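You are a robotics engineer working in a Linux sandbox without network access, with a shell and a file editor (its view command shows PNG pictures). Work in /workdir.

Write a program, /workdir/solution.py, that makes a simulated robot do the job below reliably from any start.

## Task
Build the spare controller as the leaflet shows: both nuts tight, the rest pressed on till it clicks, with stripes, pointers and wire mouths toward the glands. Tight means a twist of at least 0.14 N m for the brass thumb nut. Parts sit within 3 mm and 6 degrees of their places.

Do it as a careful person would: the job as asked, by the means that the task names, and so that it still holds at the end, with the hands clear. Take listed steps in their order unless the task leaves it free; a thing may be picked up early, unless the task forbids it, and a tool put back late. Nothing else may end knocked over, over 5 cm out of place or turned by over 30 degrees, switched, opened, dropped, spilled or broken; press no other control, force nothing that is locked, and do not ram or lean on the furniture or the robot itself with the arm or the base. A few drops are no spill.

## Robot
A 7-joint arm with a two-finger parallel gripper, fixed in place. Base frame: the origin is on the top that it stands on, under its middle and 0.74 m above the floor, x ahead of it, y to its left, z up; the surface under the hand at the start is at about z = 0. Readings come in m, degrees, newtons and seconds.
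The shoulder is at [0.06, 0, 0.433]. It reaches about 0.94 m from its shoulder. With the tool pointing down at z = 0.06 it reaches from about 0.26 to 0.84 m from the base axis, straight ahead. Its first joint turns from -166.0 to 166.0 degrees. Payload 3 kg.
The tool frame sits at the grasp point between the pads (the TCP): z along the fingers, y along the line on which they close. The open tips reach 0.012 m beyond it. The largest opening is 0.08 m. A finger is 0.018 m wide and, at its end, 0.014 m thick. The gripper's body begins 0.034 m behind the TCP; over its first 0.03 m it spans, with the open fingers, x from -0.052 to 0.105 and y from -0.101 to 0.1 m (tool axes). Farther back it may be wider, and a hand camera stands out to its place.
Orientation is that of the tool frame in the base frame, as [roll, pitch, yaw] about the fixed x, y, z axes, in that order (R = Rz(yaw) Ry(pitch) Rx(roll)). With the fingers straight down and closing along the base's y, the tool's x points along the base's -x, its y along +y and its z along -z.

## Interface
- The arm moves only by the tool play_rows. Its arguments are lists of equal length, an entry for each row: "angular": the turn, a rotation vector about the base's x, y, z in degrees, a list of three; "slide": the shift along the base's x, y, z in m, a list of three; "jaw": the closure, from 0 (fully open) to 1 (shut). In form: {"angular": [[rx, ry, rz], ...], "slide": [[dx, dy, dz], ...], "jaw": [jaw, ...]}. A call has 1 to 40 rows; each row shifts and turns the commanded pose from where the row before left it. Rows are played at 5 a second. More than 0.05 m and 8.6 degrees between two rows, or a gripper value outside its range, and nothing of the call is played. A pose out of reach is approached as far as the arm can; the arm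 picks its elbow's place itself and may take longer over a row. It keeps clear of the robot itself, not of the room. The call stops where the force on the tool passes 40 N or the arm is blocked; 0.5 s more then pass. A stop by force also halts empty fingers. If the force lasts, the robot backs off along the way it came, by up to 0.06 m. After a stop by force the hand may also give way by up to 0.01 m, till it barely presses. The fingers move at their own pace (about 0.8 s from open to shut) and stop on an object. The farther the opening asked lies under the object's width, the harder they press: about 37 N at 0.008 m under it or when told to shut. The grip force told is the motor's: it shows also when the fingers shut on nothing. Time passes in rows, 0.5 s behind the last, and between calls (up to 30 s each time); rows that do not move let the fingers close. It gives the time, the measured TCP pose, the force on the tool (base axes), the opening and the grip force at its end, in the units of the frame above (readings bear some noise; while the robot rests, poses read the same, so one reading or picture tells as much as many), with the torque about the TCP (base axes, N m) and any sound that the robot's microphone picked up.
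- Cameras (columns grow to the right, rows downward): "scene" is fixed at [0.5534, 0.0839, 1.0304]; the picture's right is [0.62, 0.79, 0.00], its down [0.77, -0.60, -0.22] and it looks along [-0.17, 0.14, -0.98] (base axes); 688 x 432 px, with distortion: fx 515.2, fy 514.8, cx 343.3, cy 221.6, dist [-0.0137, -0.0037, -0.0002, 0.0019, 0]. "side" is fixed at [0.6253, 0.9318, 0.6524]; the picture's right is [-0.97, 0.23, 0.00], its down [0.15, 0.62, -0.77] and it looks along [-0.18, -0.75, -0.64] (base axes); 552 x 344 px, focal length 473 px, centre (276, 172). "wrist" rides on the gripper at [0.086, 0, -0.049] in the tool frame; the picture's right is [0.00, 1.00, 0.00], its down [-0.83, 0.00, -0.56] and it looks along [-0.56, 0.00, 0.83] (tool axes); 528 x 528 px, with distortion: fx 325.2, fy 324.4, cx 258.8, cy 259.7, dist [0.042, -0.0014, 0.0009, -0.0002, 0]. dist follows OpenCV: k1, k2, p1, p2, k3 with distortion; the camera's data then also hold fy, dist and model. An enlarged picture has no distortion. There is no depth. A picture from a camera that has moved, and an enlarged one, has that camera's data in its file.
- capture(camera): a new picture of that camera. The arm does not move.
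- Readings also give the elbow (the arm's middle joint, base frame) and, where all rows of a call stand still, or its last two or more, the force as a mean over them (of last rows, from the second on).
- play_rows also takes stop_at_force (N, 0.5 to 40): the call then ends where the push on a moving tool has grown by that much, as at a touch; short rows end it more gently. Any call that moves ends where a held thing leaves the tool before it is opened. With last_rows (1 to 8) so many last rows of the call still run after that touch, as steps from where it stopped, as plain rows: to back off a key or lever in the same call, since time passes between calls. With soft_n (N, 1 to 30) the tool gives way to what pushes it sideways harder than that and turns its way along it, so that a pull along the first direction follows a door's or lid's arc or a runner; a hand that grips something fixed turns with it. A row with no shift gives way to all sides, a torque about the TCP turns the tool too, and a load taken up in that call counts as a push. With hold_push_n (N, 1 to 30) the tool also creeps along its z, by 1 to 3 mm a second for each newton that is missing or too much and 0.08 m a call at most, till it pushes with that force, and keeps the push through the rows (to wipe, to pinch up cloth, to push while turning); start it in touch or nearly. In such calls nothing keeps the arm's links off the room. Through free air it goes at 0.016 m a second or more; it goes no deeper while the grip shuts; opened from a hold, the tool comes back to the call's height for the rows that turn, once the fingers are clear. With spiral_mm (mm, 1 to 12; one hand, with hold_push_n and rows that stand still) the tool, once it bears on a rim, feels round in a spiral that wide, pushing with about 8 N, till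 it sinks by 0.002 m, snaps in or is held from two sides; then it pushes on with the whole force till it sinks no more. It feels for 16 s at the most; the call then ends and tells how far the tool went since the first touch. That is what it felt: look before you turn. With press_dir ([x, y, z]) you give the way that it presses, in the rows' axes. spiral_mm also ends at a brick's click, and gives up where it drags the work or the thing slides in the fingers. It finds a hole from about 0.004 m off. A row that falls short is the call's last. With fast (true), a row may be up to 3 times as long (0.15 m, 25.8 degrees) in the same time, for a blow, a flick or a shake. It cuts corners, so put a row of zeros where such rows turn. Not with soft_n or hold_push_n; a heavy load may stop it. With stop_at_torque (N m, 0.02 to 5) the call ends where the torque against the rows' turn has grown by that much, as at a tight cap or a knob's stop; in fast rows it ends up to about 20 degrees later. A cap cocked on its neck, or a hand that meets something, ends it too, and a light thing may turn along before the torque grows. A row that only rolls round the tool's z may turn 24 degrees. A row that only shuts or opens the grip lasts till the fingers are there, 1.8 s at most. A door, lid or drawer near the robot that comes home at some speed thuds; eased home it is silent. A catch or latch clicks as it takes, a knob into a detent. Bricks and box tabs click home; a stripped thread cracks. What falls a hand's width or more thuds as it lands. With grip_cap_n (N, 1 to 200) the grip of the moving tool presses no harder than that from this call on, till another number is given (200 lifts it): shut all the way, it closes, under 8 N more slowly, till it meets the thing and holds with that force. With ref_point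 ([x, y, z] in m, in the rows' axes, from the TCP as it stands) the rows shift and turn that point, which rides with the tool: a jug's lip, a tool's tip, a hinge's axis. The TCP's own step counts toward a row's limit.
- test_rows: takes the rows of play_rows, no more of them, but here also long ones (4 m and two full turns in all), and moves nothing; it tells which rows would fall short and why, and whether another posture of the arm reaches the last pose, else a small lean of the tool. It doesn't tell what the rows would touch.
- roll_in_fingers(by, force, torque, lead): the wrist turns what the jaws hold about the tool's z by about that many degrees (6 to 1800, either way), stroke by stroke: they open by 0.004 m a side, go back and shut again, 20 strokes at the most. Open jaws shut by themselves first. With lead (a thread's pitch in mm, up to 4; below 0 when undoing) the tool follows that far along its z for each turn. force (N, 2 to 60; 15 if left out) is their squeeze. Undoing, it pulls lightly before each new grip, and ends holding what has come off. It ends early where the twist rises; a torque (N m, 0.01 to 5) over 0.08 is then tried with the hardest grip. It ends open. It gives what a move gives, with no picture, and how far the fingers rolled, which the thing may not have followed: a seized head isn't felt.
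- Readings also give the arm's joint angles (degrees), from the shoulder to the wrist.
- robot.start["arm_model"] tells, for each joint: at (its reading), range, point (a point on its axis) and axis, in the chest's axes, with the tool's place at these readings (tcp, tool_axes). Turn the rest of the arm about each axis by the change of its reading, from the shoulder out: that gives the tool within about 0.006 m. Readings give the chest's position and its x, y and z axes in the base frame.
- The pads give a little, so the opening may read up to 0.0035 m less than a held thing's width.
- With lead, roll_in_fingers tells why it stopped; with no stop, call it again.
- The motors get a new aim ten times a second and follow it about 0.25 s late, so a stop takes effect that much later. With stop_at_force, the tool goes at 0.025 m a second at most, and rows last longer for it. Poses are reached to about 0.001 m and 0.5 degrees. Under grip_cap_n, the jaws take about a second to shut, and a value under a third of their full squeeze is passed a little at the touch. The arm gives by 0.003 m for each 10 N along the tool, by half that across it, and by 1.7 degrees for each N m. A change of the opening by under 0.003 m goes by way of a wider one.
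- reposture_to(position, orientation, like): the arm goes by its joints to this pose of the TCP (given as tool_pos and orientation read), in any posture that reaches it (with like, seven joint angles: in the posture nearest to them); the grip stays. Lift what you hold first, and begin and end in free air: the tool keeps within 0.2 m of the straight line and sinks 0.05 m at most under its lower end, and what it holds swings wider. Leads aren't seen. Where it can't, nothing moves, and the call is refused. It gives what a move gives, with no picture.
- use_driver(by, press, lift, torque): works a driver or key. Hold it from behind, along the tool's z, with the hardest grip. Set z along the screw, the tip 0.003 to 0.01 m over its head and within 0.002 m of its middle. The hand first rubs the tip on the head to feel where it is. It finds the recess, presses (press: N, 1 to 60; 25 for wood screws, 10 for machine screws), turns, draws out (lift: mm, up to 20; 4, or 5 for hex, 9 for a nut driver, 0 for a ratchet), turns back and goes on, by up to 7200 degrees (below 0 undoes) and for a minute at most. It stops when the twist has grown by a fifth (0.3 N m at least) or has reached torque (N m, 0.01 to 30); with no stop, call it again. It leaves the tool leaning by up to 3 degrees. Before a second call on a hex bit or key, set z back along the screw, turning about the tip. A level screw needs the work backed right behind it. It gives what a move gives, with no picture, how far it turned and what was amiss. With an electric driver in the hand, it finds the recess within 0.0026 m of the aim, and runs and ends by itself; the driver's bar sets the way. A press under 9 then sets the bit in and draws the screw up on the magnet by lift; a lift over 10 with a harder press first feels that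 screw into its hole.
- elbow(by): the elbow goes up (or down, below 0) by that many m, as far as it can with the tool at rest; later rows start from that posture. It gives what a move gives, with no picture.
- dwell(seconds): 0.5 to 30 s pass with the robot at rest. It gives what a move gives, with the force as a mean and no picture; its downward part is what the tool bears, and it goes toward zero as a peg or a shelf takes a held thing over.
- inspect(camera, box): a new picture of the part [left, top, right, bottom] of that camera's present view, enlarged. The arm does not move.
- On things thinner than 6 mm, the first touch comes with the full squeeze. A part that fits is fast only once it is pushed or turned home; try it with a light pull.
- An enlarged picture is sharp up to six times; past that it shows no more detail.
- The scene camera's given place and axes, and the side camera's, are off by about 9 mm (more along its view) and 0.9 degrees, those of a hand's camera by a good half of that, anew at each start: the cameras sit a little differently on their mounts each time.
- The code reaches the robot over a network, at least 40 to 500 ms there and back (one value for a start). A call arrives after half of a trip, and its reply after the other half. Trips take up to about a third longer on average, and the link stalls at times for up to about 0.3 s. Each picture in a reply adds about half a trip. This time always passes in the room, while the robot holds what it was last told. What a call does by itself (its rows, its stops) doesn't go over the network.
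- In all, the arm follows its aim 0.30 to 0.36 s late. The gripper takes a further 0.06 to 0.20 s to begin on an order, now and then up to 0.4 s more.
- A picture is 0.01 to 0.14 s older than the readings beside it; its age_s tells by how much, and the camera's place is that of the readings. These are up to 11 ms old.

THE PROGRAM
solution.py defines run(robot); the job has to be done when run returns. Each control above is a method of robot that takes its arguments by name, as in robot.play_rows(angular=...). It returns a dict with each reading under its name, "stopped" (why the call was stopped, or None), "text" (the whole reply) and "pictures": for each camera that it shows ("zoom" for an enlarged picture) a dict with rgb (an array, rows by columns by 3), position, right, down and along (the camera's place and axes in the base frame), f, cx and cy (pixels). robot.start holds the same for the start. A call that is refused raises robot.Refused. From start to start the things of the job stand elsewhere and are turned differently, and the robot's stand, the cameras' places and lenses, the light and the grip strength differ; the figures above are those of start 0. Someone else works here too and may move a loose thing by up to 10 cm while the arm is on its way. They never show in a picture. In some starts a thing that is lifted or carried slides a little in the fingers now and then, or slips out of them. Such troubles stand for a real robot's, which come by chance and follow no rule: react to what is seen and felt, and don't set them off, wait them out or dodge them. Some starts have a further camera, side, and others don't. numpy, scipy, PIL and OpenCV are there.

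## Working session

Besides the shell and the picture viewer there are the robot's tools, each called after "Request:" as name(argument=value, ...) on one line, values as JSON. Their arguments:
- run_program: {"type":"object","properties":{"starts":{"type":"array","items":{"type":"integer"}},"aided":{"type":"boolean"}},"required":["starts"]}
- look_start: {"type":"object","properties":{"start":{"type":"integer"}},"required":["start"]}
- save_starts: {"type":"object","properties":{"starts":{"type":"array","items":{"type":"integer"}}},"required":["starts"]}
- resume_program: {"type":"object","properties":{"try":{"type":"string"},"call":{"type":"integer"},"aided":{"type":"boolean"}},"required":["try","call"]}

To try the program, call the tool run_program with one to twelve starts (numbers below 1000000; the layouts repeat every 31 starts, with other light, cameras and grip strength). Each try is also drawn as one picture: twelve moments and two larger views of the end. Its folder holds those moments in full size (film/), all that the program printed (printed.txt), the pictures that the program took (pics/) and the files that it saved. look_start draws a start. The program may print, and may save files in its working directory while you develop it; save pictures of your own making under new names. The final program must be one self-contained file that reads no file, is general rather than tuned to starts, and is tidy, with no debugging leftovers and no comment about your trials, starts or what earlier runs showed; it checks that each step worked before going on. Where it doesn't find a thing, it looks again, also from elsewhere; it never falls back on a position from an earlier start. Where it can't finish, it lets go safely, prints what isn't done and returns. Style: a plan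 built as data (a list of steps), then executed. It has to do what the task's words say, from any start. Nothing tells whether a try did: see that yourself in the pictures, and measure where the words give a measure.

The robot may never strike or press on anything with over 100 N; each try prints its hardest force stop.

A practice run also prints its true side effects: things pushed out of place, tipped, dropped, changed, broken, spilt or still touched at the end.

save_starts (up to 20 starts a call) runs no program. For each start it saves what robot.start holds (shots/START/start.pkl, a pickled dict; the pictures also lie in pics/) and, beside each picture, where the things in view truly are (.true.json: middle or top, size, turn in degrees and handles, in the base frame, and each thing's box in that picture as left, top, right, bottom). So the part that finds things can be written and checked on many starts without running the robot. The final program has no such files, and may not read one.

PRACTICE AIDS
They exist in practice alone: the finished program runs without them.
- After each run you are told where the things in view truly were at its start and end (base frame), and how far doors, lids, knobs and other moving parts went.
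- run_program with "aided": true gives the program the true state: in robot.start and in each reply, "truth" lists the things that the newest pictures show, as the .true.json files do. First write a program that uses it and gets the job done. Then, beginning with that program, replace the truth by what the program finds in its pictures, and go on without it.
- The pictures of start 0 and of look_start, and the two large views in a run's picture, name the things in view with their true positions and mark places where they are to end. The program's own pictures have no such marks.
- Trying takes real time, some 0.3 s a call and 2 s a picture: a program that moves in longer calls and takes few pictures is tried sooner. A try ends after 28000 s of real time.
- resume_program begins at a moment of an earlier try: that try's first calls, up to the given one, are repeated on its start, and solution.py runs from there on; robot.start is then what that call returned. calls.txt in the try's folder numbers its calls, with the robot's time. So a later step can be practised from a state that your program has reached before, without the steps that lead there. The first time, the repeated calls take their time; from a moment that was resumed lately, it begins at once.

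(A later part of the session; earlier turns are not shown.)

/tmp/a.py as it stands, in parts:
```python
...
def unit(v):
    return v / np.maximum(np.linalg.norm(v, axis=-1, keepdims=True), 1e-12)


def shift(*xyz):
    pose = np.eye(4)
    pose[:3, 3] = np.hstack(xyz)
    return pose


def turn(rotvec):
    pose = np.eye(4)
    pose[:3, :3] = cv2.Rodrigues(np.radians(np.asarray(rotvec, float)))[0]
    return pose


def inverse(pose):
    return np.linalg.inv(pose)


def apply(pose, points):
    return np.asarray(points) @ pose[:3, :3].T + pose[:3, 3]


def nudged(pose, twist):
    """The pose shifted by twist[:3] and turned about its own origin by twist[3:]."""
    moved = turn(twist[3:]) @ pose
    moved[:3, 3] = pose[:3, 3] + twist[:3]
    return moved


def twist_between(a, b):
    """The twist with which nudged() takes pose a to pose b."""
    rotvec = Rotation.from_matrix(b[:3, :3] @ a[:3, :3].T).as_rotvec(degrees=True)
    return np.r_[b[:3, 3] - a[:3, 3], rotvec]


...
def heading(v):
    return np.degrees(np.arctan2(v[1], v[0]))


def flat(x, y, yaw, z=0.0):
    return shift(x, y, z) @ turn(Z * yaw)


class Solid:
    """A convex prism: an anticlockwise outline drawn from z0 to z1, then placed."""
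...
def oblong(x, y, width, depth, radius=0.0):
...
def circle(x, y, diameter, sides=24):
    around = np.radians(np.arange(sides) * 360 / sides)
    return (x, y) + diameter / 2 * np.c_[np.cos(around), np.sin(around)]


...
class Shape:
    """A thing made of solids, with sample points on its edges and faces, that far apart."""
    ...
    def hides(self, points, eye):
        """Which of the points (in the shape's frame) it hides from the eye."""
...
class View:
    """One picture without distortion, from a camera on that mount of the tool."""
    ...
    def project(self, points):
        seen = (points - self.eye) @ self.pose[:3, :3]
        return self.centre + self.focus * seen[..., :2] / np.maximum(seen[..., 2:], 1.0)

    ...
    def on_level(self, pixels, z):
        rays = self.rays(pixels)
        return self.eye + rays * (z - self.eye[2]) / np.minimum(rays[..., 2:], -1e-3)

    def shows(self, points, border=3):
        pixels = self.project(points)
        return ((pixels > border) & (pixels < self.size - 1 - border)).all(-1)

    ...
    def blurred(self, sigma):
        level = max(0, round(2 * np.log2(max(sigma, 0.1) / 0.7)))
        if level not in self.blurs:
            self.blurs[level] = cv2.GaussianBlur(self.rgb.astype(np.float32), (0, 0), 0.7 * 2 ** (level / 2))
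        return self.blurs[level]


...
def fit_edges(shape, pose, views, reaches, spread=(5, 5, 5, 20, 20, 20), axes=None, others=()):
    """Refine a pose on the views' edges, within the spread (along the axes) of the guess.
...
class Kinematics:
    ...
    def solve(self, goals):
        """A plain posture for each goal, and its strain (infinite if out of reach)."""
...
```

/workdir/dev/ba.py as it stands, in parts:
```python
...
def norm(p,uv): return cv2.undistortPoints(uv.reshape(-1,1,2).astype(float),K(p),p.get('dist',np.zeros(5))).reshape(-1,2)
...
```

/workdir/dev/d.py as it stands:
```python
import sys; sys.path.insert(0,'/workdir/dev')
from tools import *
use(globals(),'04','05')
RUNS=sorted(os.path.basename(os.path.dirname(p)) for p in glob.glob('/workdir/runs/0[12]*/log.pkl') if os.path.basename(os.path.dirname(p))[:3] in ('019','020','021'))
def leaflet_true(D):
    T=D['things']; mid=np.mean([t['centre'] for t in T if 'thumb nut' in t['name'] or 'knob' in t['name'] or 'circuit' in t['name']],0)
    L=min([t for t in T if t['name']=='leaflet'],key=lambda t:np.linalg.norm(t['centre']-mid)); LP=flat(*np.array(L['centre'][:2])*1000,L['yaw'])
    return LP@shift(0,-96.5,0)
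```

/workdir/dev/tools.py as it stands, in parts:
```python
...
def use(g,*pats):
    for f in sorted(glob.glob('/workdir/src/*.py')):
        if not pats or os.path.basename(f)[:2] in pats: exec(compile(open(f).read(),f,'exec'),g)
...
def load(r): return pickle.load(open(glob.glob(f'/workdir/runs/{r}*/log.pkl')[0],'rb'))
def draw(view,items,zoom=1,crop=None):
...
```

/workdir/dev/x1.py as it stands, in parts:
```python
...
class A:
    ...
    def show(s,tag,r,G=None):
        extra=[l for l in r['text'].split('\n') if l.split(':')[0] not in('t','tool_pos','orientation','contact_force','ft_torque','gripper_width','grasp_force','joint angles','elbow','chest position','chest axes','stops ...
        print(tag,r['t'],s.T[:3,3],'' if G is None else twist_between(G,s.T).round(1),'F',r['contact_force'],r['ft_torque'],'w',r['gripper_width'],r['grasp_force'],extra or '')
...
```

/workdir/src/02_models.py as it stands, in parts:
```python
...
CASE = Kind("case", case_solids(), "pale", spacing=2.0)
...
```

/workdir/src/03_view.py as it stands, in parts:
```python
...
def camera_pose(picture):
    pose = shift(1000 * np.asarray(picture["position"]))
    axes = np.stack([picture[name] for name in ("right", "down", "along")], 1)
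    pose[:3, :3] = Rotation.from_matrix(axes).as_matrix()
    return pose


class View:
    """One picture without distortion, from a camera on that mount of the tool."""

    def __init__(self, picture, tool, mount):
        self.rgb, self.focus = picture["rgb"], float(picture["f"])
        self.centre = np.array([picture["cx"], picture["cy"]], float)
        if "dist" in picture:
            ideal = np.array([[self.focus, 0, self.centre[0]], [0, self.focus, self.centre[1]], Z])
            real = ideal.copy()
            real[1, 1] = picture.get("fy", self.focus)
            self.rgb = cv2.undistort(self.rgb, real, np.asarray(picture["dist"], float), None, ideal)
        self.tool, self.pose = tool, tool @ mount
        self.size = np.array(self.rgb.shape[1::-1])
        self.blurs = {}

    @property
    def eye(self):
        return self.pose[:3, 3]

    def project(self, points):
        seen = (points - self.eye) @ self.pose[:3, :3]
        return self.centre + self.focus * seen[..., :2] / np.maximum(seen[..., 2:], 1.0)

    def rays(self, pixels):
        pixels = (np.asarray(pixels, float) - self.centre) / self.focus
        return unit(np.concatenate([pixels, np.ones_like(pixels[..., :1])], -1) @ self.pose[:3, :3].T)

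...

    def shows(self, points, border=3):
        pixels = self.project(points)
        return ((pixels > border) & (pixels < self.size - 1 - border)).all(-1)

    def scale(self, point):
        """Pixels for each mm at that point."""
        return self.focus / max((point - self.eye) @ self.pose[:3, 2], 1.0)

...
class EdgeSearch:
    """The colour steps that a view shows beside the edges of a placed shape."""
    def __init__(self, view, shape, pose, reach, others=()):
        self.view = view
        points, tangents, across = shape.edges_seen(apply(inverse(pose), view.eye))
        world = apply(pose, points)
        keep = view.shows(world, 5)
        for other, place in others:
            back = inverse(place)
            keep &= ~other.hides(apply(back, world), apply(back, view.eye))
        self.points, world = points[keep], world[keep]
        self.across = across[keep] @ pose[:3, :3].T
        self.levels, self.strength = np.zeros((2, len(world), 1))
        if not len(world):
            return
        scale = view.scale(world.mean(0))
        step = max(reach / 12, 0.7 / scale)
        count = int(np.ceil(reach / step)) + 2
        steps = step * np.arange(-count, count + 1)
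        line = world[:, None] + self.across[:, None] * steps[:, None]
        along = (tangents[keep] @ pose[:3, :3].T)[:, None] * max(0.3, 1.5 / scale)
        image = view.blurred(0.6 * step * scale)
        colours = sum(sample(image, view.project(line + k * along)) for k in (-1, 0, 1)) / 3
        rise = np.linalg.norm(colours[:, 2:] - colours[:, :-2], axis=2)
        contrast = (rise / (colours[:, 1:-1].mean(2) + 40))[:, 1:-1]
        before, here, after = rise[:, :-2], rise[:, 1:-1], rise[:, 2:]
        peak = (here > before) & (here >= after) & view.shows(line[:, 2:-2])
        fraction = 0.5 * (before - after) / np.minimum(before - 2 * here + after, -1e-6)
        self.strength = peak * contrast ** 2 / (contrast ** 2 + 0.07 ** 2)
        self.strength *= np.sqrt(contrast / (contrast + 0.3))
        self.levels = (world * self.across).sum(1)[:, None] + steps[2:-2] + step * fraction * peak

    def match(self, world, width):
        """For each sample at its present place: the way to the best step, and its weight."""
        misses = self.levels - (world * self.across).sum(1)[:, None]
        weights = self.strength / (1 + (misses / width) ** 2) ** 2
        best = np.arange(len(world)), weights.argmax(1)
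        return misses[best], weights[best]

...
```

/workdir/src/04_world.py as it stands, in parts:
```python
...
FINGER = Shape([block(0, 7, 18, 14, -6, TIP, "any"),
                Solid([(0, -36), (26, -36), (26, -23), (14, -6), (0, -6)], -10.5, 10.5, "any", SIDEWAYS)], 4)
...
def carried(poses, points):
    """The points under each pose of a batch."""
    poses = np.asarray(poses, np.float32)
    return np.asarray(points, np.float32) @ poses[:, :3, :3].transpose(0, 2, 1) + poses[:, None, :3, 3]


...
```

View /tmp/a.png

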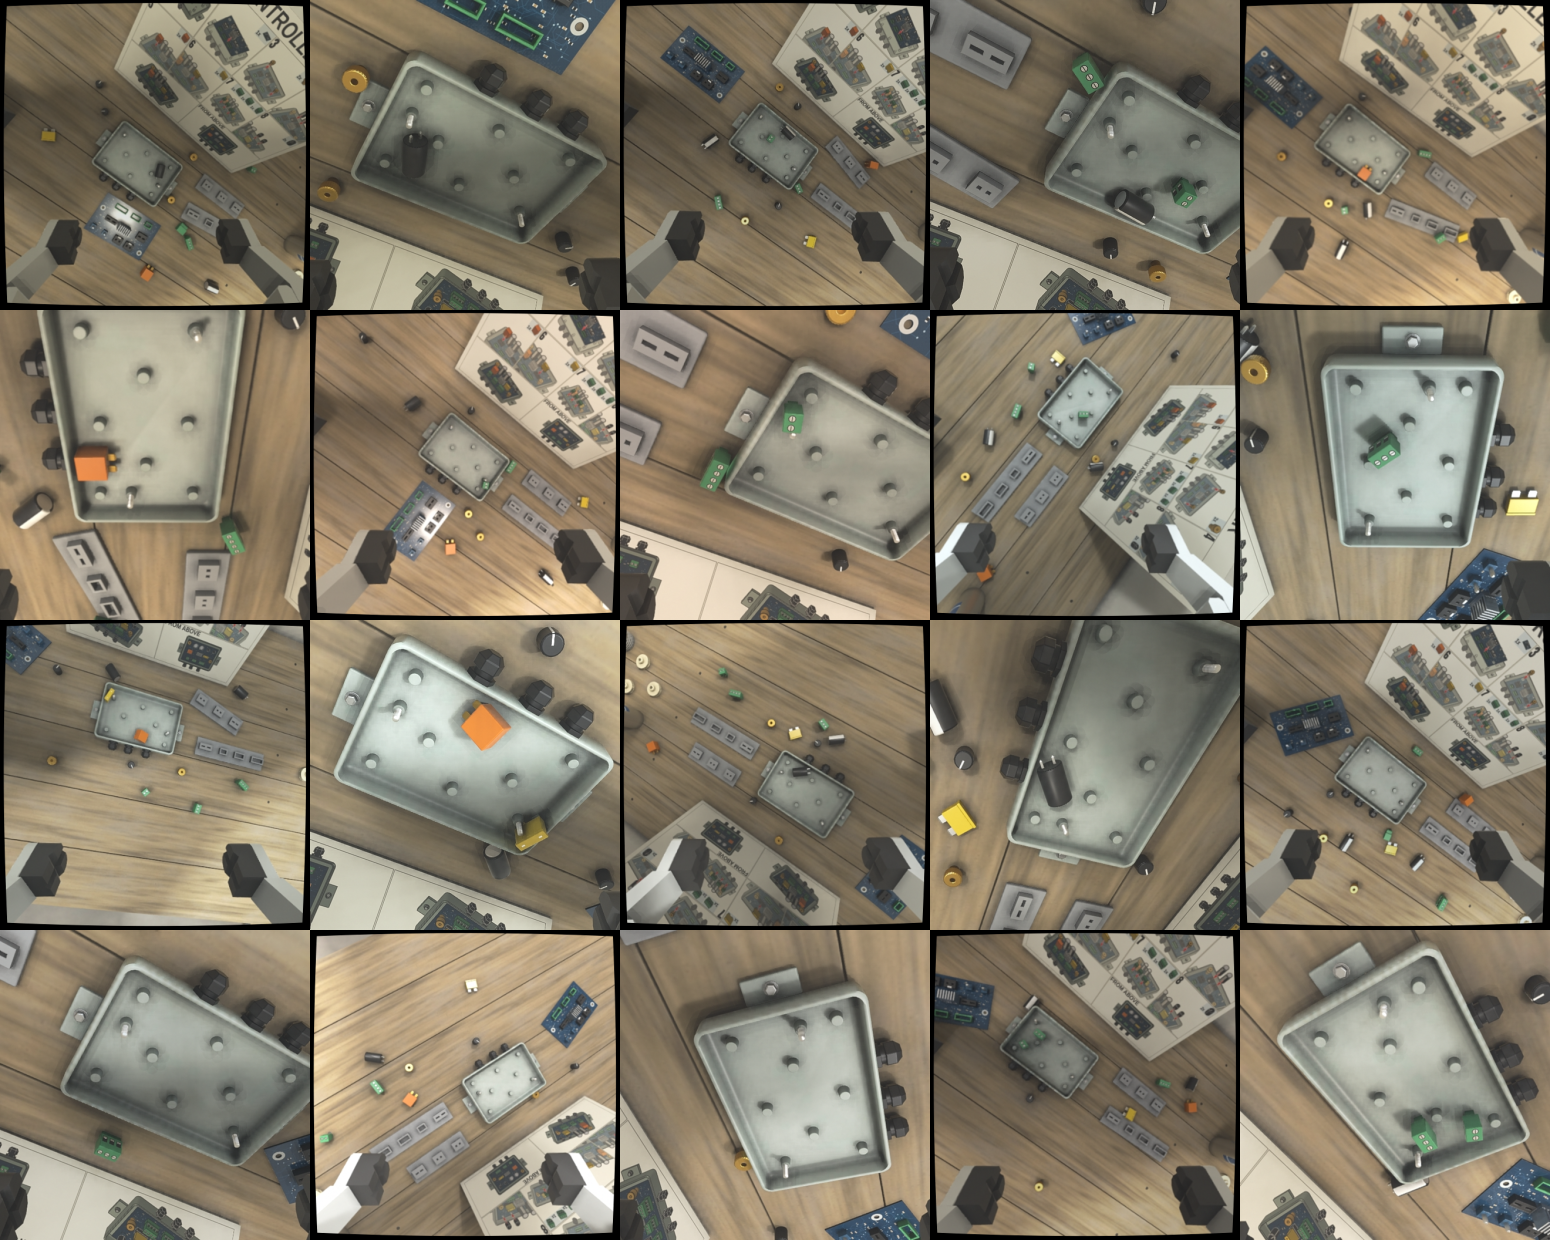

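View /tmp/b.png

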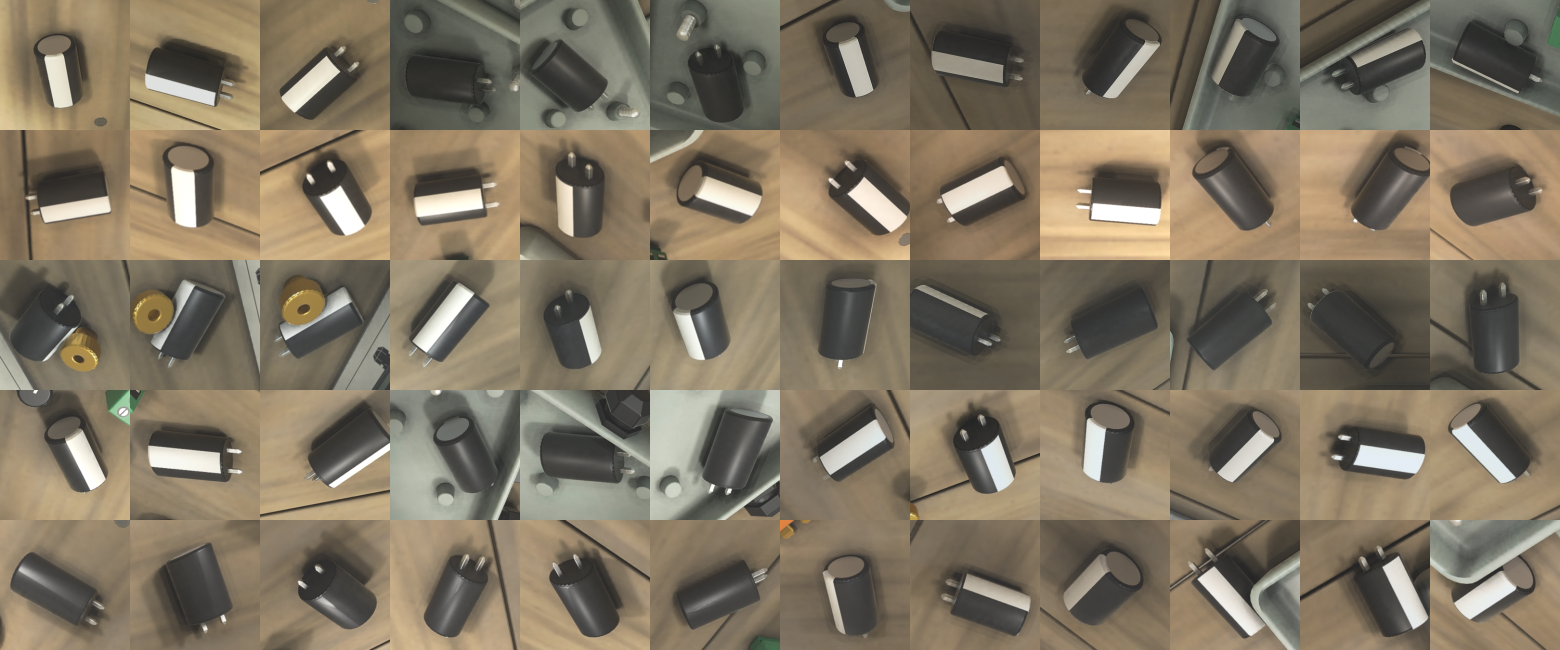

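```bash
cd /workdir; cat > dev/v3.py <<'E'
from d import *
col={'capac':(0,0,0),'knob':(90,0,90),'relay':(0,110,255),'fuse':(0,220,220),'plug':(0,160,0),'nut':(30,80,140),'board':(255,0,0)}
P=np.full((800,800,3),255,np.uint8); Q=P.copy(); rng=np.random.default_rng(0)
def feat(c): c=np.log(c.astype(float)+4); return np.c_[c[:,0]-c[:,1],c[:,1]-c[:,2],c.mean(1)]
def plot(f,c,w):
    for u,v,l in f:
        cv2.circle(P,(int(330+(u-w[0])*450),int(600-(v-w[1])*450)),1,c,-1)
        cv2.circle(Q,(int(330+(v-w[1]+u-w[0])*330),int(350-(l-w[2])*250)),1,c,-1)
for r in RUNS:
    D=load(r); L=D['log']; LP=leaflet_true(D); c=apply(LP,[0,-138,0])
    S=[View(l['pic'],l['tool'],D['mount']) for l in L if l['tag']=='survey']
    pts=apply(LP,np.c_[rng.uniform(-350,350,3000),rng.uniform(-380,-20,3000),np.zeros(3000)]); W=[]
    for v in S:
        k=v.shows(pts,25)&(v.project(pts)[:,1]<340); W.append(v.rgb[tuple(v.project(pts[k]).astype(int).T[::-1])])
    W=feat(np.concatenate(W)); w=np.median(W,0); plot(W[rng.integers(0,len(W),250)],(170,190,220),w)
    v=min(S,key=lambda v:np.linalg.norm(v.project(c)-[260,200])); pc=apply(LP,np.c_[rng.uniform(-50,50,100),rng.uniform(-165,-110,100),np.full(100,8)]); C=feat(v.rgb[tuple(v.project(pc).astype(int).T[::-1])]); plot(C[:60],(200,200,120),w)
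    Fg=feat(np.concatenate([s.rgb[470:490,50:70].reshape(-1,3) for s in S]))
    print(r,'wood',w,np.percentile(W,75,axis=0)-np.percentile(W,25,axis=0),'case',np.median(C,0)-w,'finger',np.median(Fg,0)-w)
    T=sorted(D['things'],key=lambda t:heading(t['centre']))
    for l in L:
        if l['tag'][0].isdigit():
            t=T[int(l['tag'].split()[0])]; v=View(l['pic'],l['tool'],D['mount']); p=np.array(t['centre'])*1000
            # blob nearest to the centre: sample within 4 mm of the most un-woodlike place
            f=feat(v.blurred(4).reshape(-1,3)).reshape(528,528,3); u=v.project(p).astype(int).clip(60,467); win=f[u[1]-45:u[1]+45,u[0]-45:u[0]+45]
            key=[k for k in col if k in l['tag']][0]; sc={'capac':-win[...,2],'knob':-win[...,2],'relay':win[...,0],'fuse':win[...,1],'plug':-win[...,0],'nut':win[...,1]}[key]
            m=cv2.blur(sc,(31,31)); y,x=np.unravel_index(m.argmax(),m.shape); px=np.array([u[0]-45+x,u[1]-45+y])+rng.integers(-14,15,(12,2))
            plot(feat(v.blurred(1)[px[:,1],px[:,0]]),col[key],w)
for I,(cx,cy,sx,sy) in ((P,(330,600,450,450)),(Q,(330,350,330,250))):
    for k in np.arange(-2,2.1,.2): cv2.line(I,(int(cx+k*sx),0),(int(cx+k*sx),12),(0,0,0)); cv2.line(I,(0,int(cy-k*sy)),(12,int(cy-k*sy)),(0,0,0)); cv2.putText(I,f'{k:.1f}',(int(cx+k*sx)-10,25),0,.35,(0,0,0)); cv2.putText(I,f'{k:.1f}',(14,int(cy-k*sy)),0,.35,(0,0,0))
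cv2.imwrite('/tmp/a.png',np.hstack([P,Q]))
E
python dev/v3.py
```

```text
019_start64 wood [0.1  0.22 4.46] [0.1  0.12 0.25] case [-0.12 -0.11  0.33] finger [-0.09 -0.1   0.27]
019_start65 wood [0.1  0.2  4.53] [0.1  0.13 0.24] case [-0.13 -0.13  0.2 ] finger [-0.09 -0.11  0.26]
019_start66 wood [0.14 0.22 4.73] [0.12 0.13 0.3 ] case [-0.12 -0.1   0.35] finger [-0.07 -0.09  0.21]
019_start67 wood [0.16 0.22 4.82] [0.09 0.12 0.23] case [-0.14 -0.13  0.26] finger [-0.09 -0.12  0.25]
019_start68 wood [0.07 0.18 4.92] [0.08 0.11 0.22] case [-0.14 -0.14  0.27] finger [-0.06 -0.07 -0.05]
019_start69 wood [0.08 0.18 4.81] [0.11 0.14 0.25] case [-0.13 -0.12  0.33] finger [-0.02 -0.07  0.2 ]
019_start70 wood [0.1  0.2  4.69] [0.1  0.1  0.25] case [-0.13 -0.13  0.23] finger [-0.1  -0.14  0.24]
019_start71 wood [0.1  0.18 4.75] [0.13 0.15 0.31] case [-0.13 -0.13  0.33] finger [-0.07 -0.1   0.21]
019_start72 wood [0.12 0.2  5.05] [0.03 0.06 0.2 ] case [-0.15 -0.16  0.34] finger [-0.12 -0.17  0.22]
019_start73 wood [0.12 0.18 4.66] [0.12 0.14 0.3 ] case [-0.14 -0.11  0.1 ] finger [-0.1  -0.16 -0.28]
```

View /tmp/a.png

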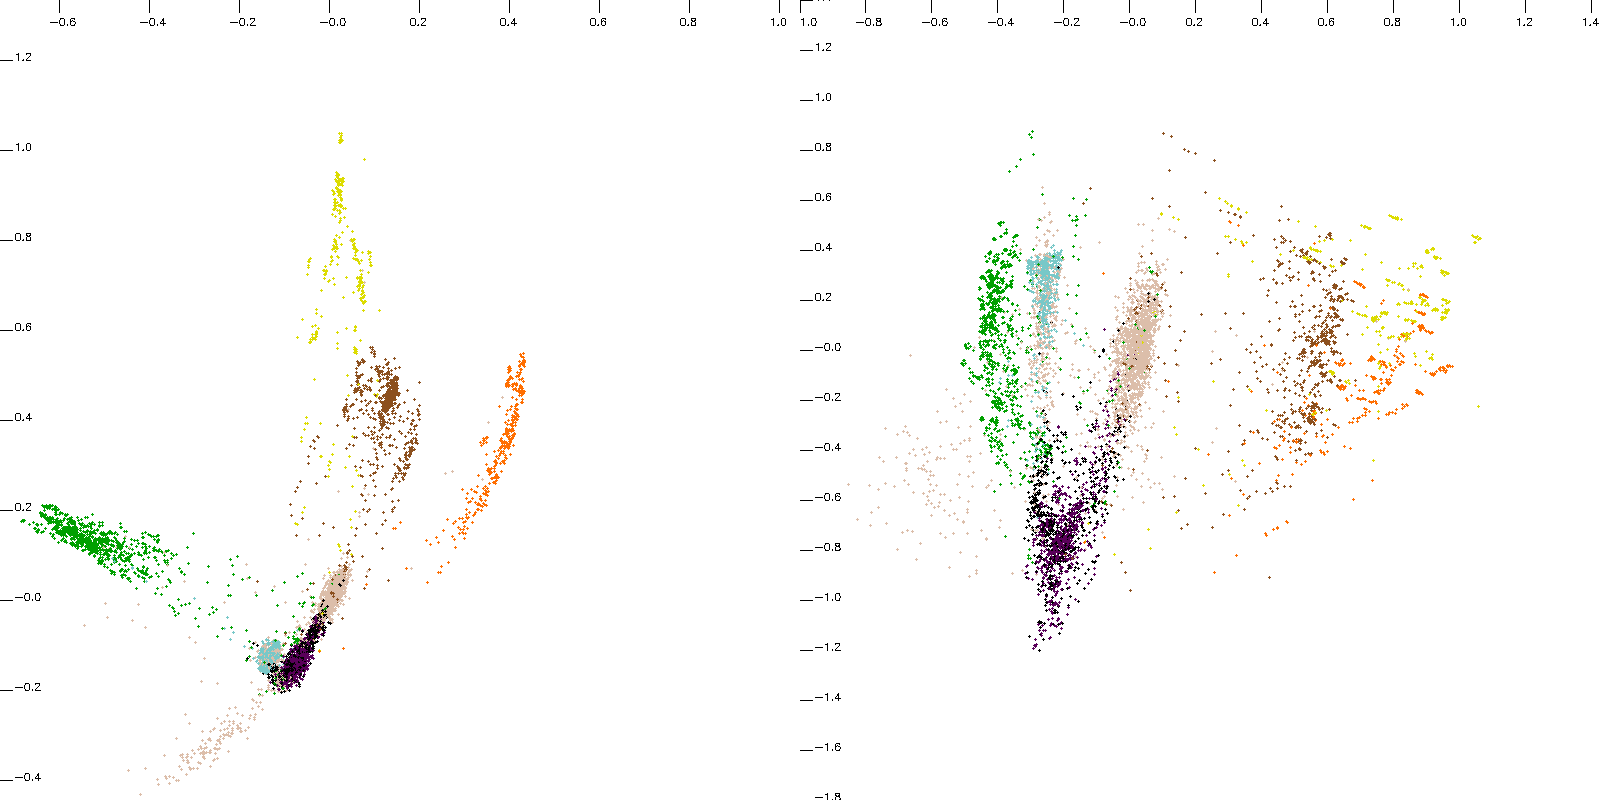

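```bash
cd /workdir; python - <<'E'
s=open('src/03_view.py').read()
a=s.index('class View:'); b=s.index('    @property\n    def eye')
s=s[:a]+'''class View:
    """One picture without distortion, taken from that tool pose by a camera on that mount."""

    def __init__(self, picture, tool, mount):
        self.rgb, self.focus = picture["rgb"], float(picture["f"])
        self.centre = np.array([picture["cx"], picture["cy"]], float)
        self.size = np.array(self.rgb.shape[1::-1])
        self.usable = np.full(self.rgb.shape[:2], 255, np.uint8)
        if "dist" in picture:
            ideal = np.array([[self.focus, 0, self.centre[0]], [0, self.focus, self.centre[1]], Z])
            real = ideal.copy()
            real[1, 1] = picture.get("fy", self.focus)
            self.rgb, self.usable = (cv2.undistort(image, real, np.asarray(picture["dist"], float), None, ideal)
                                     for image in (self.rgb, self.usable))
        self.usable = cv2.erode(self.usable // 255, np.ones((7, 7), np.uint8), borderValue=0)
        self.tool, self.pose = tool, tool @ mount
        self.blurs, self.paint_odds = {}, None

'''+s[b:]
a=s.index('    def shows('); b=s.index('    def scale(')
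s=s[:a]+'''    def read(self, image, points):
        """An image's values where the points appear; those beyond it get its border's."""
        columns, rows = np.moveaxis(np.clip(self.project(points) + 0.5, 0, self.size - 1).astype(int), -1, 0)
        return image[rows, columns]

    def shows(self, points):
        return self.read(self.usable, points) > 0

    def covered(self, solids, pose, grown=0):
        """The pixels that these solids cover, and so many more around them."""
        mask = np.zeros_like(self.usable)
        for solid in solids:
            corners = apply(pose, solid.corners)
            if ((corners - self.eye) @ self.pose[:3, 2]).max() > 0:
                outline = np.clip(self.project(corners), -2e4, 2e4).round().astype(np.int32)
                cv2.fillConvexPoly(mask, cv2.convexHull(outline), 1)
        return cv2.dilate(mask, np.ones((2 * round(grown) + 1,) * 2, np.uint8)) > 0

'''+s[b:]
s=s.replace("keep = view.shows(world, 5)","keep = view.shows(world)")
s+='''

def fit_mount(shape, pose, views, mount, nominal, reaches, spread):
    """Refine the hand camera's mount together with the pose of a thing that all views show."""
    prior, guess, support = np.diag(np.r_[spread, [8] * 3, [1] * 3].astype(float) ** -2), pose, 0.0
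    for reach in reaches:
        searches = [EdgeSearch(view, shape, pose, reach) for view in views]
        for width in reach * np.array([0.8, 0.6, 0.45, 0.35, 0.3]):
            normal, supports = prior.copy(), []
            pull = prior @ np.r_[twist_between(pose, guess), twist_between(mount, nominal)]
            for search in searches:
                view = search.view
                world = apply(view.pose @ inverse(view.tool @ mount) @ pose, search.points)
                misses, weights = search.match(world, width)
                slopes = np.c_[search.slopes(world, pose[:3, 3]),
                               -search.slopes(world, view.eye) @ np.kron(np.eye(2), view.tool[:3, :3])]
                normal += slopes.T * weights @ slopes / width ** 2
                pull += slopes.T @ (weights * misses) / width ** 2
                supports.append(weights)
            step = np.linalg.solve(normal, pull)
            pose, mount = nudged(pose, step[:6]), nudged(mount, step[6:])
        support = np.concatenate(supports).mean()
        for view in views:
            view.pose = view.tool @ mount
    return pose, mount, support
'''
open('src/03_view.py','w').write(s)
E
cat > src/07_colour.py <<'E'


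# ---------------------------------------------------------------- colours and the search for poses

# How each paint looks beside the table's wood, in logarithms of (red / green, green / blue, lightness):
# the two ends of its range, its spread in hue and in lightness, and its share of a picture.
PAINTS = {
    "wood": ((0.025, 0.045, 0.1), (-0.03, -0.06, -0.3), 0.022, 0.2, 0.6),
    "paper": ((-0.03, -0.04, 0.1), (-0.06, -0.08, 0.1), 0.02, 0.3, 0.06),
    "pale": ((-0.14, -0.12, 0.2), (-0.125, -0.125, -0.2), 0.02, 0.2, 0.12),
    "grey": ((-0.09, -0.18, 0.1), (-0.085, -0.16, -0.15), 0.02, 0.2, 0.04),
    "black": ((-0.09, -0.15, -0.9), (-0.08, -0.15, -0.45), 0.03, 0.15, 0.01),
    "white": ((-0.085, -0.14, 0.4), (-0.085, -0.14, 0.8), 0.03, 0.2, 0.005),
    "steel": ((-0.09, -0.14, 0.4), (-0.02, -0.04, -0.05), 0.04, 0.25, 0.005),
    "blue": ((-0.45, -0.42, -0.1), (-0.19, -0.26, -0.1), 0.04, 0.4, 0.03),
    "green": ((-0.62, 0.19, 0.0), (-0.28, 0.0, 0.0), 0.04, 0.45, 0.005),
    "yellow": ((0.02, 1.0, 0.2), (-0.03, 0.4, 0.2), 0.05, 0.45, 0.003),
    "brass": ((0.14, 0.5, 0.0), (0.1, 0.22, 0.0), 0.04, 0.45, 0.003),
    "orange": ((0.43, 0.53, 0.0), (0.27, 0.1, 0.0), 0.04, 0.45, 0.003),
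}
CHANNEL = {paint: channel for channel, paint in enumerate([*PAINTS, "any"])}


def tones(rgb):
    red, green, blue = np.moveaxis(np.log(rgb + np.float32(4)), -1, 0)
    return np.stack([red - green, green - blue, (red + green + blue) / 3], -1)


def wood_hue(views):
    """The commonest warm hue in these views."""
    hues = np.concatenate([tones(view.blurred(2))[view.usable > 0][::7, :2] for view in views])
    warm = hues[hues.sum(1) > np.percentile(hues.sum(1), 55)]
    hue = np.median(warm, 0)
    for _ in range(5):
        hue = hues[np.linalg.norm(hues - hue, axis=1) < 0.05].mean(0)
    return hue


def judge_paints(view, wood, scale):
    """For each pixel and paint, the log odds of that paint against whatever else may be there."""
    image = view.blurred(0.7)
    tone = tones(image)
    coarse = cv2.resize(40 * tone[..., 2], None, fx=0.25 / scale, fy=0.25 / scale, interpolation=cv2.INTER_AREA)
    around = cv2.medianBlur(np.pad(coarse.astype(np.uint8), 8, "reflect"), 17)[8:-8, 8:-8].astype(np.float32)
    tone[..., 2] -= cv2.resize(around, tuple(view.size)) / 40
    tone[..., :2] -= wood
    densities = []
    for one, other, hue_spread, light_spread, _ in PAINTS.values():
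        spread = np.float32([hue_spread, hue_spread, light_spread])
        off, span = (tone - np.float32(one)) / spread, np.subtract(other, one, dtype=np.float32) / spread
        off -= np.clip(off @ span / (span @ span), 0, 1)[..., None] * span
        volume = 15.7 * spread.prod() * (1 + np.linalg.norm(span) / 2.5)
        densities.append((1 + np.einsum("ijk,ijk->ij", off, off) / 12) ** -7.5 / volume)
    densities = np.stack(densities, -1)
    overall = densities @ np.float32([paint[-1] for paint in PAINTS.values()]) + 0.02
    odds = np.minimum(np.log(densities / overall[..., None] + 0.1), 2.3)
    glare = image.max(2) > 247
    odds[glare] = np.where(np.array(list(PAINTS)) == "black", -1, np.maximum(odds[glare], 0))
    return np.dstack([odds, np.zeros_like(overall)]) * view.usable[..., None]


def paint_scores(skin, poses, views, others=None):
    """How well the views' colours bear out a shape at each pose, for each of its samples.

    With others (placed shapes), what they hide from a view doesn't count."""
    poses = np.asarray(poses, np.float32)
    world = carried(poses, skin.points)
    scores = np.zeros(world.shape[:2], np.float32)
    for view in views:
        eyes = np.einsum("nji,nj->ni", poses[:, :3, :3], view.eye.astype(np.float32) - poses[:, :3, 3])
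        facing = np.maximum(0, unit(eyes - skin.points.mean(0)) @ skin.normals.T)
        camera = (world - view.eye.astype(np.float32)) @ view.pose[:3, :3].astype(np.float32)
        pixels = camera[..., :2] * (view.focus / np.maximum(camera[..., 2:], 1)) + np.float32(view.centre + 0.5)
        pixels = np.clip(pixels, 0, np.float32(view.size - 1)).astype(np.int32)
        for shape, place in others or ():
            for n, pose in enumerate(poses):
                back = inverse(pose if place is None else place)
                lifted = apply(back @ pose, skin.points + 0.2 * skin.normals)
                facing[n] *= ~shape.hides(lifted, apply(back, view.eye))
        scores += facing * view.paint_odds[pixels[..., 1], pixels[..., 0], skin.channels]
    return scores * skin.area / len(views)


@functools.cache
def painted_skin(shape, count):
    """About that many samples on a shape's faces, each with its paint's channel."""
    area = len(shape.skin(3.0).points) * 9.0 / count
    skin = shape.skin(float(np.sqrt(area)))
    return SimpleNamespace(points=skin.points.astype(np.float32), normals=skin.normals.astype(np.float32),
                           channels=np.array([CHANNEL[paint] for paint in skin.paints]), area=area)


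def jiggled(poses, middle, twists):
    """Each pose shifted, and turned about the shape's middle, by its twist."""
    moved = poses.copy()
    moved[:, :3, :3] = Rotation.from_rotvec(twists[:, 3:], degrees=True).as_matrix() @ poses[:, :3, :3]
    moved[:, :3, 3] += twists[:, :3] + (poses[:, :3, :3] - moved[:, :3, :3]) @ middle
    return moved


def climb(shape, poses, views, spread, keep, count=400, rounds=10, tries=12):
    """Move the best of these poses to where the colours bear them out most; best first."""
    skin, chance = painted_skin(shape, count), np.random.default_rng(0)
    scores = paint_scores(skin, poses, views).sum(1)
    for kept, size in zip(np.geomspace(*keep, rounds).round().astype(int), np.geomspace(1, 0.2, rounds)):
        best = np.argsort(-scores)[:kept]
        poses, scores = poses[best], scores[best]
        twists = chance.normal(size=(len(poses), tries, 6)) * spread * size
        twists[:, 0] = 0
        moved = jiggled(poses.repeat(tries, 0), shape.middle, twists.reshape(-1, 6))
        results = paint_scores(skin, moved, views).sum(1).reshape(-1, tries)
        poses, scores = moved[results.argmax(1) + tries * np.arange(len(poses))], results.max(1)
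    best = np.argsort(-scores)
    return poses[best], scores[best]
E
cat >> dev/d.py <<'E'
use(globals(),'07')
def grid(ims,n,s):
    ims=[cv2.resize(i,(s,s),interpolation=cv2.INTER_AREA) for i in ims]; ims+=[ims[0]*0]*(-len(ims)%n)
    return np.vstack([np.hstack(ims[i:i+n]) for i in range(0,len(ims),n)])
def mkview(l,M,nom,own=True):
    v=View(l['pic'],camera_pose(l['pic'])@inverse(nom) if own else l['tool'],M)
    for s in (0,180): v.usable[v.covered(FINGER.solids,v.tool@turn(Z*s)@shift(0,40,0),v.focus/25)]=0
    return v
E
cat > dev/v4.py <<'E'
from d import *
import time
ims=[]
COL=np.array([(120,160,200),(200,220,230),(200,230,150),(150,130,150),(0,0,0),(255,255,255),(255,200,200),(255,0,0),(0,200,0),(0,255,255),(0,120,180),(0,80,255),(128,128,128)])
for r in RUNS[:8]:
    D=load(r); L=D['log']; M=D['mount']; S=[mkview(l,M,M) for l in L if l['tag']=='survey']; w=wood_hue(S); c=apply(leaflet_true(D),[0,-138,0])
    v=min(S,key=lambda v:np.linalg.norm(v.project(c)-[260,200])); v2=mkview([l for l in L if l['tag']=='case'][0],M,M)
    for x in (v,v2):
        t=time.time(); o=judge_paints(x,w,x.scale(c)); t=time.time()-t; sh=np.log([p[-1] for p in PAINTS.values()]+[1e-3]); ims.append(np.where(x.usable[...,None]>0,COL[(np.where(o>2.29,9,o)+sh).argmax(2)],x.rgb[...,::-1]).astype(np.uint8))
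    print(r,w,t)
cv2.imwrite('/tmp/a.png',grid(ims,4,380))
E
python dev/v4.py
```

```text
019_start64 [0.12 0.25] 0.2890889644622803
019_start65 [0.12 0.22] 0.24702239036560059
019_start66 [0.15 0.26] 0.27173781394958496
019_start67 [0.17 0.24] 0.31000852584838867
019_start68 [0.08 0.19] 0.2555053234100342
019_start69 [0.09 0.2 ] 0.5002620220184326
019_start70 [0.12 0.22] 0.24290108680725098
019_start71 [0.12 0.21] 0.3247511386871338
```

View /tmp/a.png

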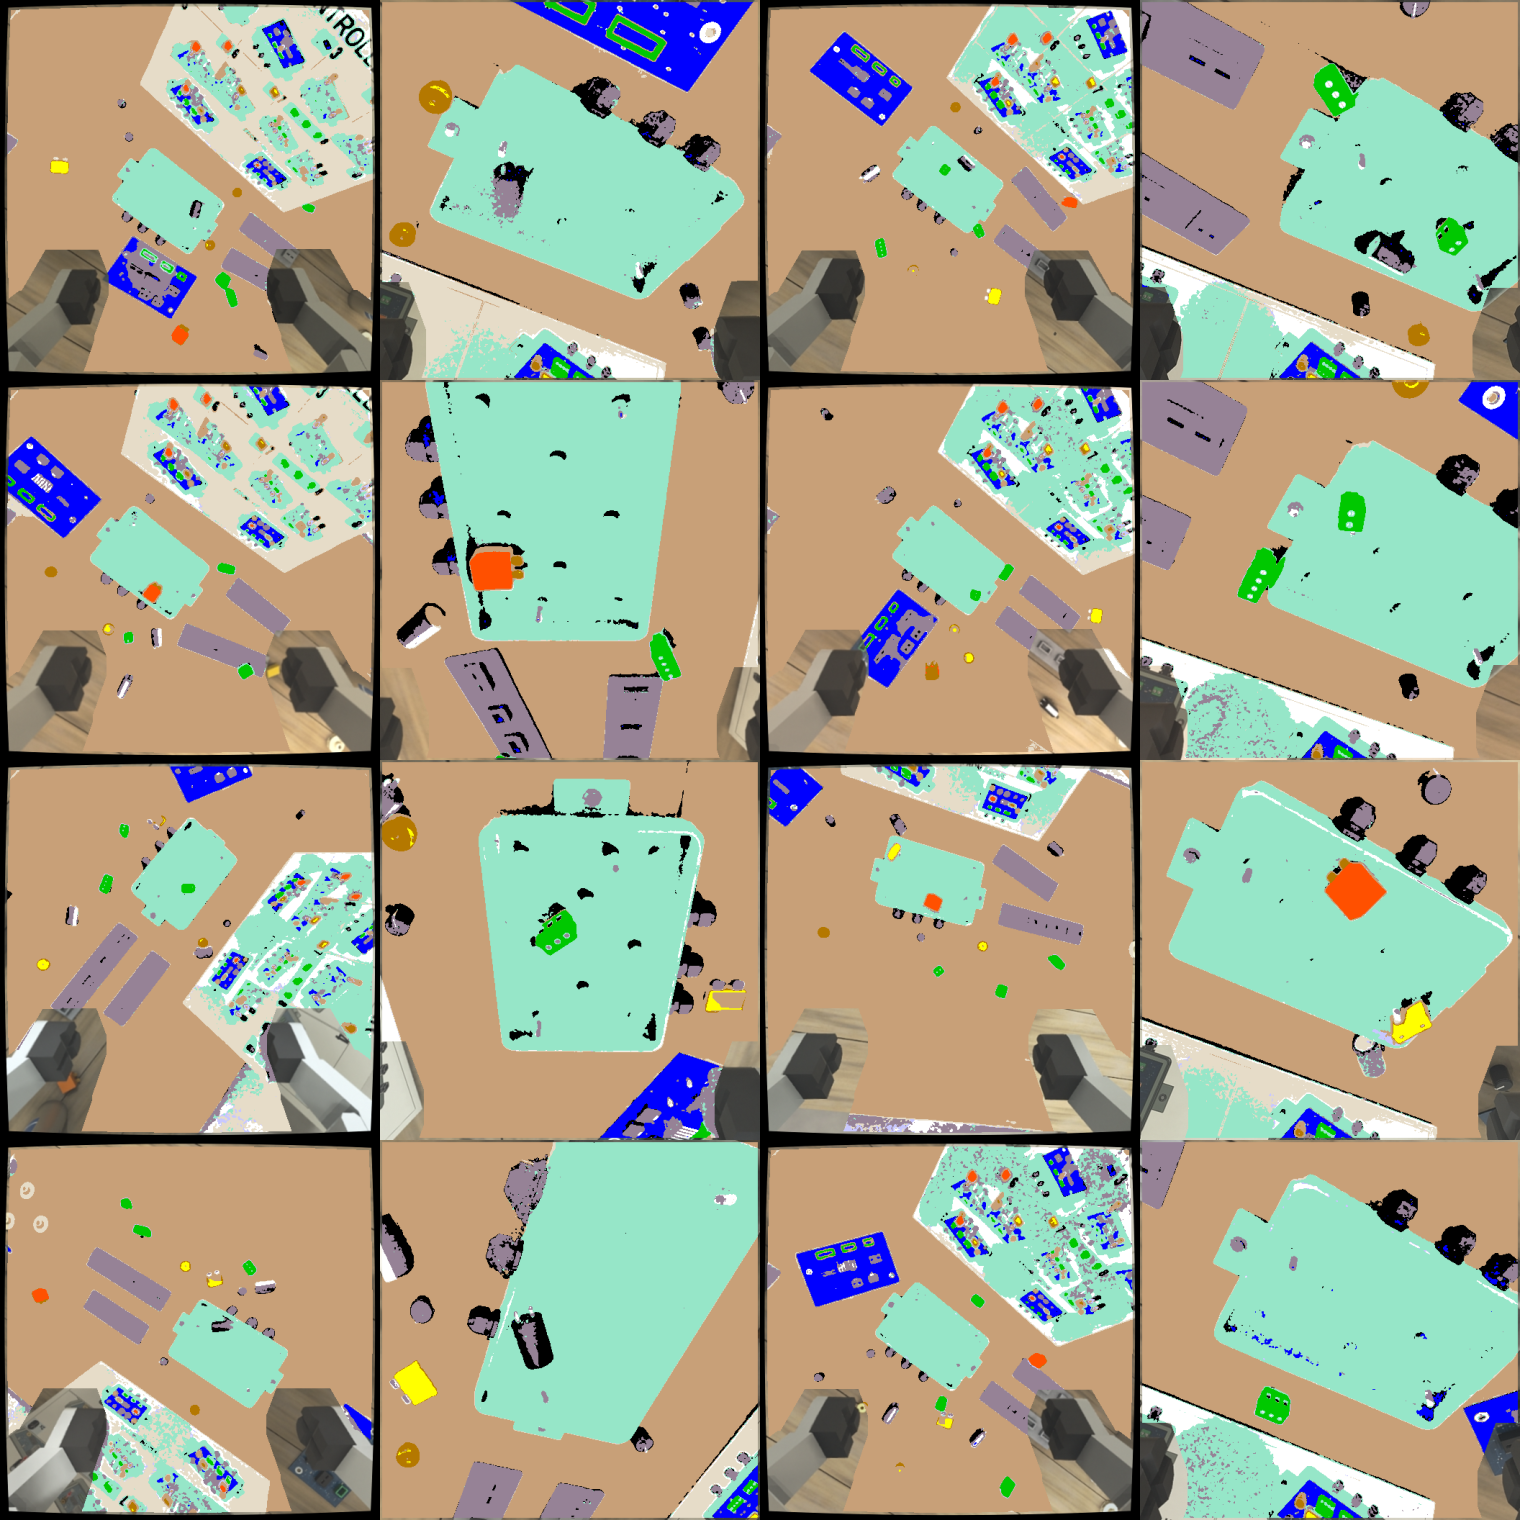

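```bash
cd /workdir; cat >> src/07_colour.py <<'E'


def peaks(views, paint, middle, reach, levels, width, least):
    """Places within reach of the middle where the views agree on a patch of that paint; best first."""
    step = width / 4
    offsets = np.arange(-reach, reach + step, step)
    grid = np.stack(np.meshgrid(middle[0] + offsets, middle[1] + offsets, levels), -1)
    total, count = 0, 0
    for view in views:
        blur = 0.3 * width * view.scale(np.r_[view.on_level(view.size / 2, 0)])
        total += view.read(cv2.GaussianBlur(view.paint_odds[..., CHANNEL[paint]], (0, 0), blur), grid) * view.shows(grid)
        count += view.shows(grid)
    strengths = total / np.maximum(count, 1.5)
    strength = cv2.GaussianBlur(strengths.max(2).astype(np.float32), (0, 0), 0.7)
    rows, columns = np.nonzero((strength == cv2.dilate(strength, np.ones((7, 7)))) & (strength > least))
    found = [(strength[r, c], grid[r, c, strengths[r, c].argmax()]) for r, c in zip(rows, columns)]
    return sorted(found, key=lambda peak: -peak[0])


@functools.cache
def with_surround(kind):
    """A flat thing's shape on a patch of bare table."""
    shape = kind.shape
    patch = oblong(*shape.middle[:2], *(shape.high - shape.low)[:2] + 24)
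    return Shape(shape.solids + [Solid(patch, 0.1, 0.2, "wood")])


LEVEL = np.array([1, 1, 0, 0, 0, 1])  # the ways in which a thing can move on the table


def find_flat(kind, views, places, others=()):
    """The best pose, flat on the table near one of these places, and its edges' support."""
    shape, results = with_surround(kind), []
    poses = np.array([flat(*place[:2], yaw) @ shift(-kind.shape.middle * (1, 1, 0))
                      for place in places for yaw in range(0, 360, 15)])
    best = climb(shape, poses, views, 12 * LEVEL, (min(len(poses), 60), 4), 700)[0][0]
    for pose in (best, best @ shift(kind.shape.middle) @ turn(Z * 180) @ shift(-kind.shape.middle)):
        pose = climb(shape, pose[None], views, 5 * LEVEL, (1, 1), 2500, 8, 20)[0][0]
        pose, support = fit_edges(kind.shape, pose, views, (5, 3, 2, 1.5), 5 * LEVEL + 1e-3, others=others)
        results.append((paint_scores(painted_skin(shape, 2500), [pose], views).sum() * support, pose, support))
    return max(results, key=lambda result: result[0])[1:]
E
cat > dev/v5.py <<'E'
from d import *
import time
for r in RUNS:
  for own in (True,False):
    D=load(r); L=D['log']; M=D['mount']; S=[mkview(l,M,M,own) for l in L if l['tag']=='survey']; w=wood_hue(S); LP=leaflet_true(D)
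    t=time.time()
    if own:
        for v in S: v.paint_odds=judge_paints(v,w,.68)
        P=peaks(S,'pale',(300,0),700,[10],80,0.3)
        pose0,sup=find_flat(CASE,S,[p for s,p in P[:12]])
    C=[mkview(l,M,M,own) for l in L if l['tag']=='case']; V=[v for v in S if v.shows(pose0[:3,3])]+C
    pose,mount,sup2=fit_mount(CASE.shape,pose0,V,M,M,(12,8,5,3,2,1.5,1,.7),20*LEVEL+1e-3)
    rel=inverse(pose)@LP
    off=[np.linalg.norm(twist_between(pose,fit_edges(CASE.shape,pose,[v],(1.5,1),(1,1,1e-3,1e-3,1e-3,1e-3))[0])) for v in V]
    print(r[4:],len(P),round(sup,2),round(sup2,3),'mount',twist_between(M,mount).round(1),'leaflet',rel[:2,3].round(0),round(heading(rel[:3,0]),1),np.array(off[-4:]),round(time.time()-t))
    if own: pickle.dump((mount,pose,w),open(f'/tmp/{r}.pkl','wb'))
E
python dev/v5.py
```

```text
start64 18 0.09 0.158 mount [12.4  2.  -7.6 -0.3 -0.2  0. ] leaflet [ 18. 144.] -1.9 [0.02 0.33 0.22 0.12] 10
start64 18 0.09 0.152 mount [11.4  3.  -6.9 -0.1 -0.2  0. ] leaflet [ 18. 144.] -1.9 [0.05 1.1  0.63 0.52] 3
start65 21 0.14 0.182 mount [ 0.4 -4.5 -4.4  0.   0.3 -0.3] leaflet [ 76. 158.] -2.0 [0.06 0.33 0.46 0.18] 11
start65 21 0.14 0.157 mount [-0.2 -4.7 -4.1  0.2  0.3 -0.4] leaflet [ 76. 158.] -2.1 [0.12 0.5  0.77 0.14] 3
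start66 21 0.13 0.136 mount [-1.8  0.   2.1  0.3  0.3 -0.1] leaflet [ 33. 147.] 3.9 [0.65 0.16 0.21 0.27] 10
start66 21 0.13 0.148 mount [-3.7  0.   0.7  0.2  0.6 -0. ] leaflet [ 32. 147.] 4.1 [0.17 0.21 0.1  0.18] 4
start67 22 0.11 0.156 mount [-1.8 -6.   3.2  0.   0.2  0.3] leaflet [ 54. 164.] 1.0 [0.14 0.12 0.7  0.38] 10
start67 22 0.11 0.151 mount [-3.4 -5.5  2.6  0.1  0.5  0.1] leaflet [ 55. 164.] 1.0 [0.24 0.24 0.3  0.17] 3
start68 14 0.09 0.115 mount [ 3.2  3.7 -1.6 -0.2 -0.8 -0.8] leaflet [ -1. 157.] -0.0 [1.32 0.1  0.24 0.45] 10
start68 14 0.09 0.121 mount [ 2.9  3.2 -2.3 -0.3 -0.6 -0.8] leaflet [ -2. 158.] 0.1 [0.97 0.03 1.08 0.17] 3
start69 24 0.13 0.164 mount [ 0.2  2.9  3.2 -0.  -0.1 -0.3] leaflet [  0. 158.] -0.0 [0.26 0.34 0.1  0.44] 10
start69 24 0.13 0.158 mount [ 0.4  4.8  3.5  0.2 -0.1 -0.3] leaflet [  0. 158.] -0.0 [0.1  0.33 0.5  0.36] 4
start70 20 0.12 0.157 mount [-0.3 -6.6  1.  -0.2  0.2  0.3] leaflet [  7. 165.] -0.1 [0.21 0.25 0.15 0.33] 11
start70 20 0.12 0.159 mount [ 0.2 -7.   1.8 -0.3  0.   0.3] leaflet [  8. 165.] -0.1 [0.23 0.32 0.08 0.07] 3
start71 24 0.12 0.167 mount [-0.7 -2.2 -4.2  0.3  0.1 -0.1] leaflet [ 27. 159.] -2.0 [0.23 0.16 0.43 0.25] 11
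start71 24 0.12 0.157 mount [-1.3 -1.2 -4.   0.3  0.  -0. ] leaflet [ 26. 159.] -1.9 [0.19 0.21 0.55 0.67] 3
start72 18 0.11 0.079 mount [ 0.4 -1.4  3.7 -0.7 -0.1  0.4] leaflet [ 23. 150.] -1.6 [0.34 0.44 0.7  0.04] 9
start72 18 0.11 0.073 mount [ 0.5 -1.7  3.1 -0.8 -0.1  0.3] leaflet [ 24. 151.] -1.8 [0.51 0.37 0.58 0.22] 4
start73 9 0.11 0.177 mount [-1.3 -3.3 10.   0.   0.3  0.1] leaflet [  2. 153.] -2.1 [0.16 0.24 0.16 0.09] 11
start73 9 0.11 0.156 mount [-1.5 -3.6 10.3  0.   0.3  0.1] leaflet [  2. 154.] -2.1 [0.37 0.34 0.4  0.13] 4
```

```bash
cd /workdir; cat > dev/v6.py <<'E'
from d import *
ims=[]
for r in ('019_start72','019_start69'):
    D=load(r); L=D['log']; M=D['mount']; mount,pose,w=pickle.load(open(f'/tmp/{r}.pkl','rb'))
    C=[mkview(l,mount,M) for l in L if l['tag']=='case']
    ims+=[draw(v,[(CASE.shape,pose)],1.5) for v in C[:2]]
cv2.imwrite('/tmp/a.png',grid(ims,2,760))
E
python dev/v6.py
```

```text
(no output)
```

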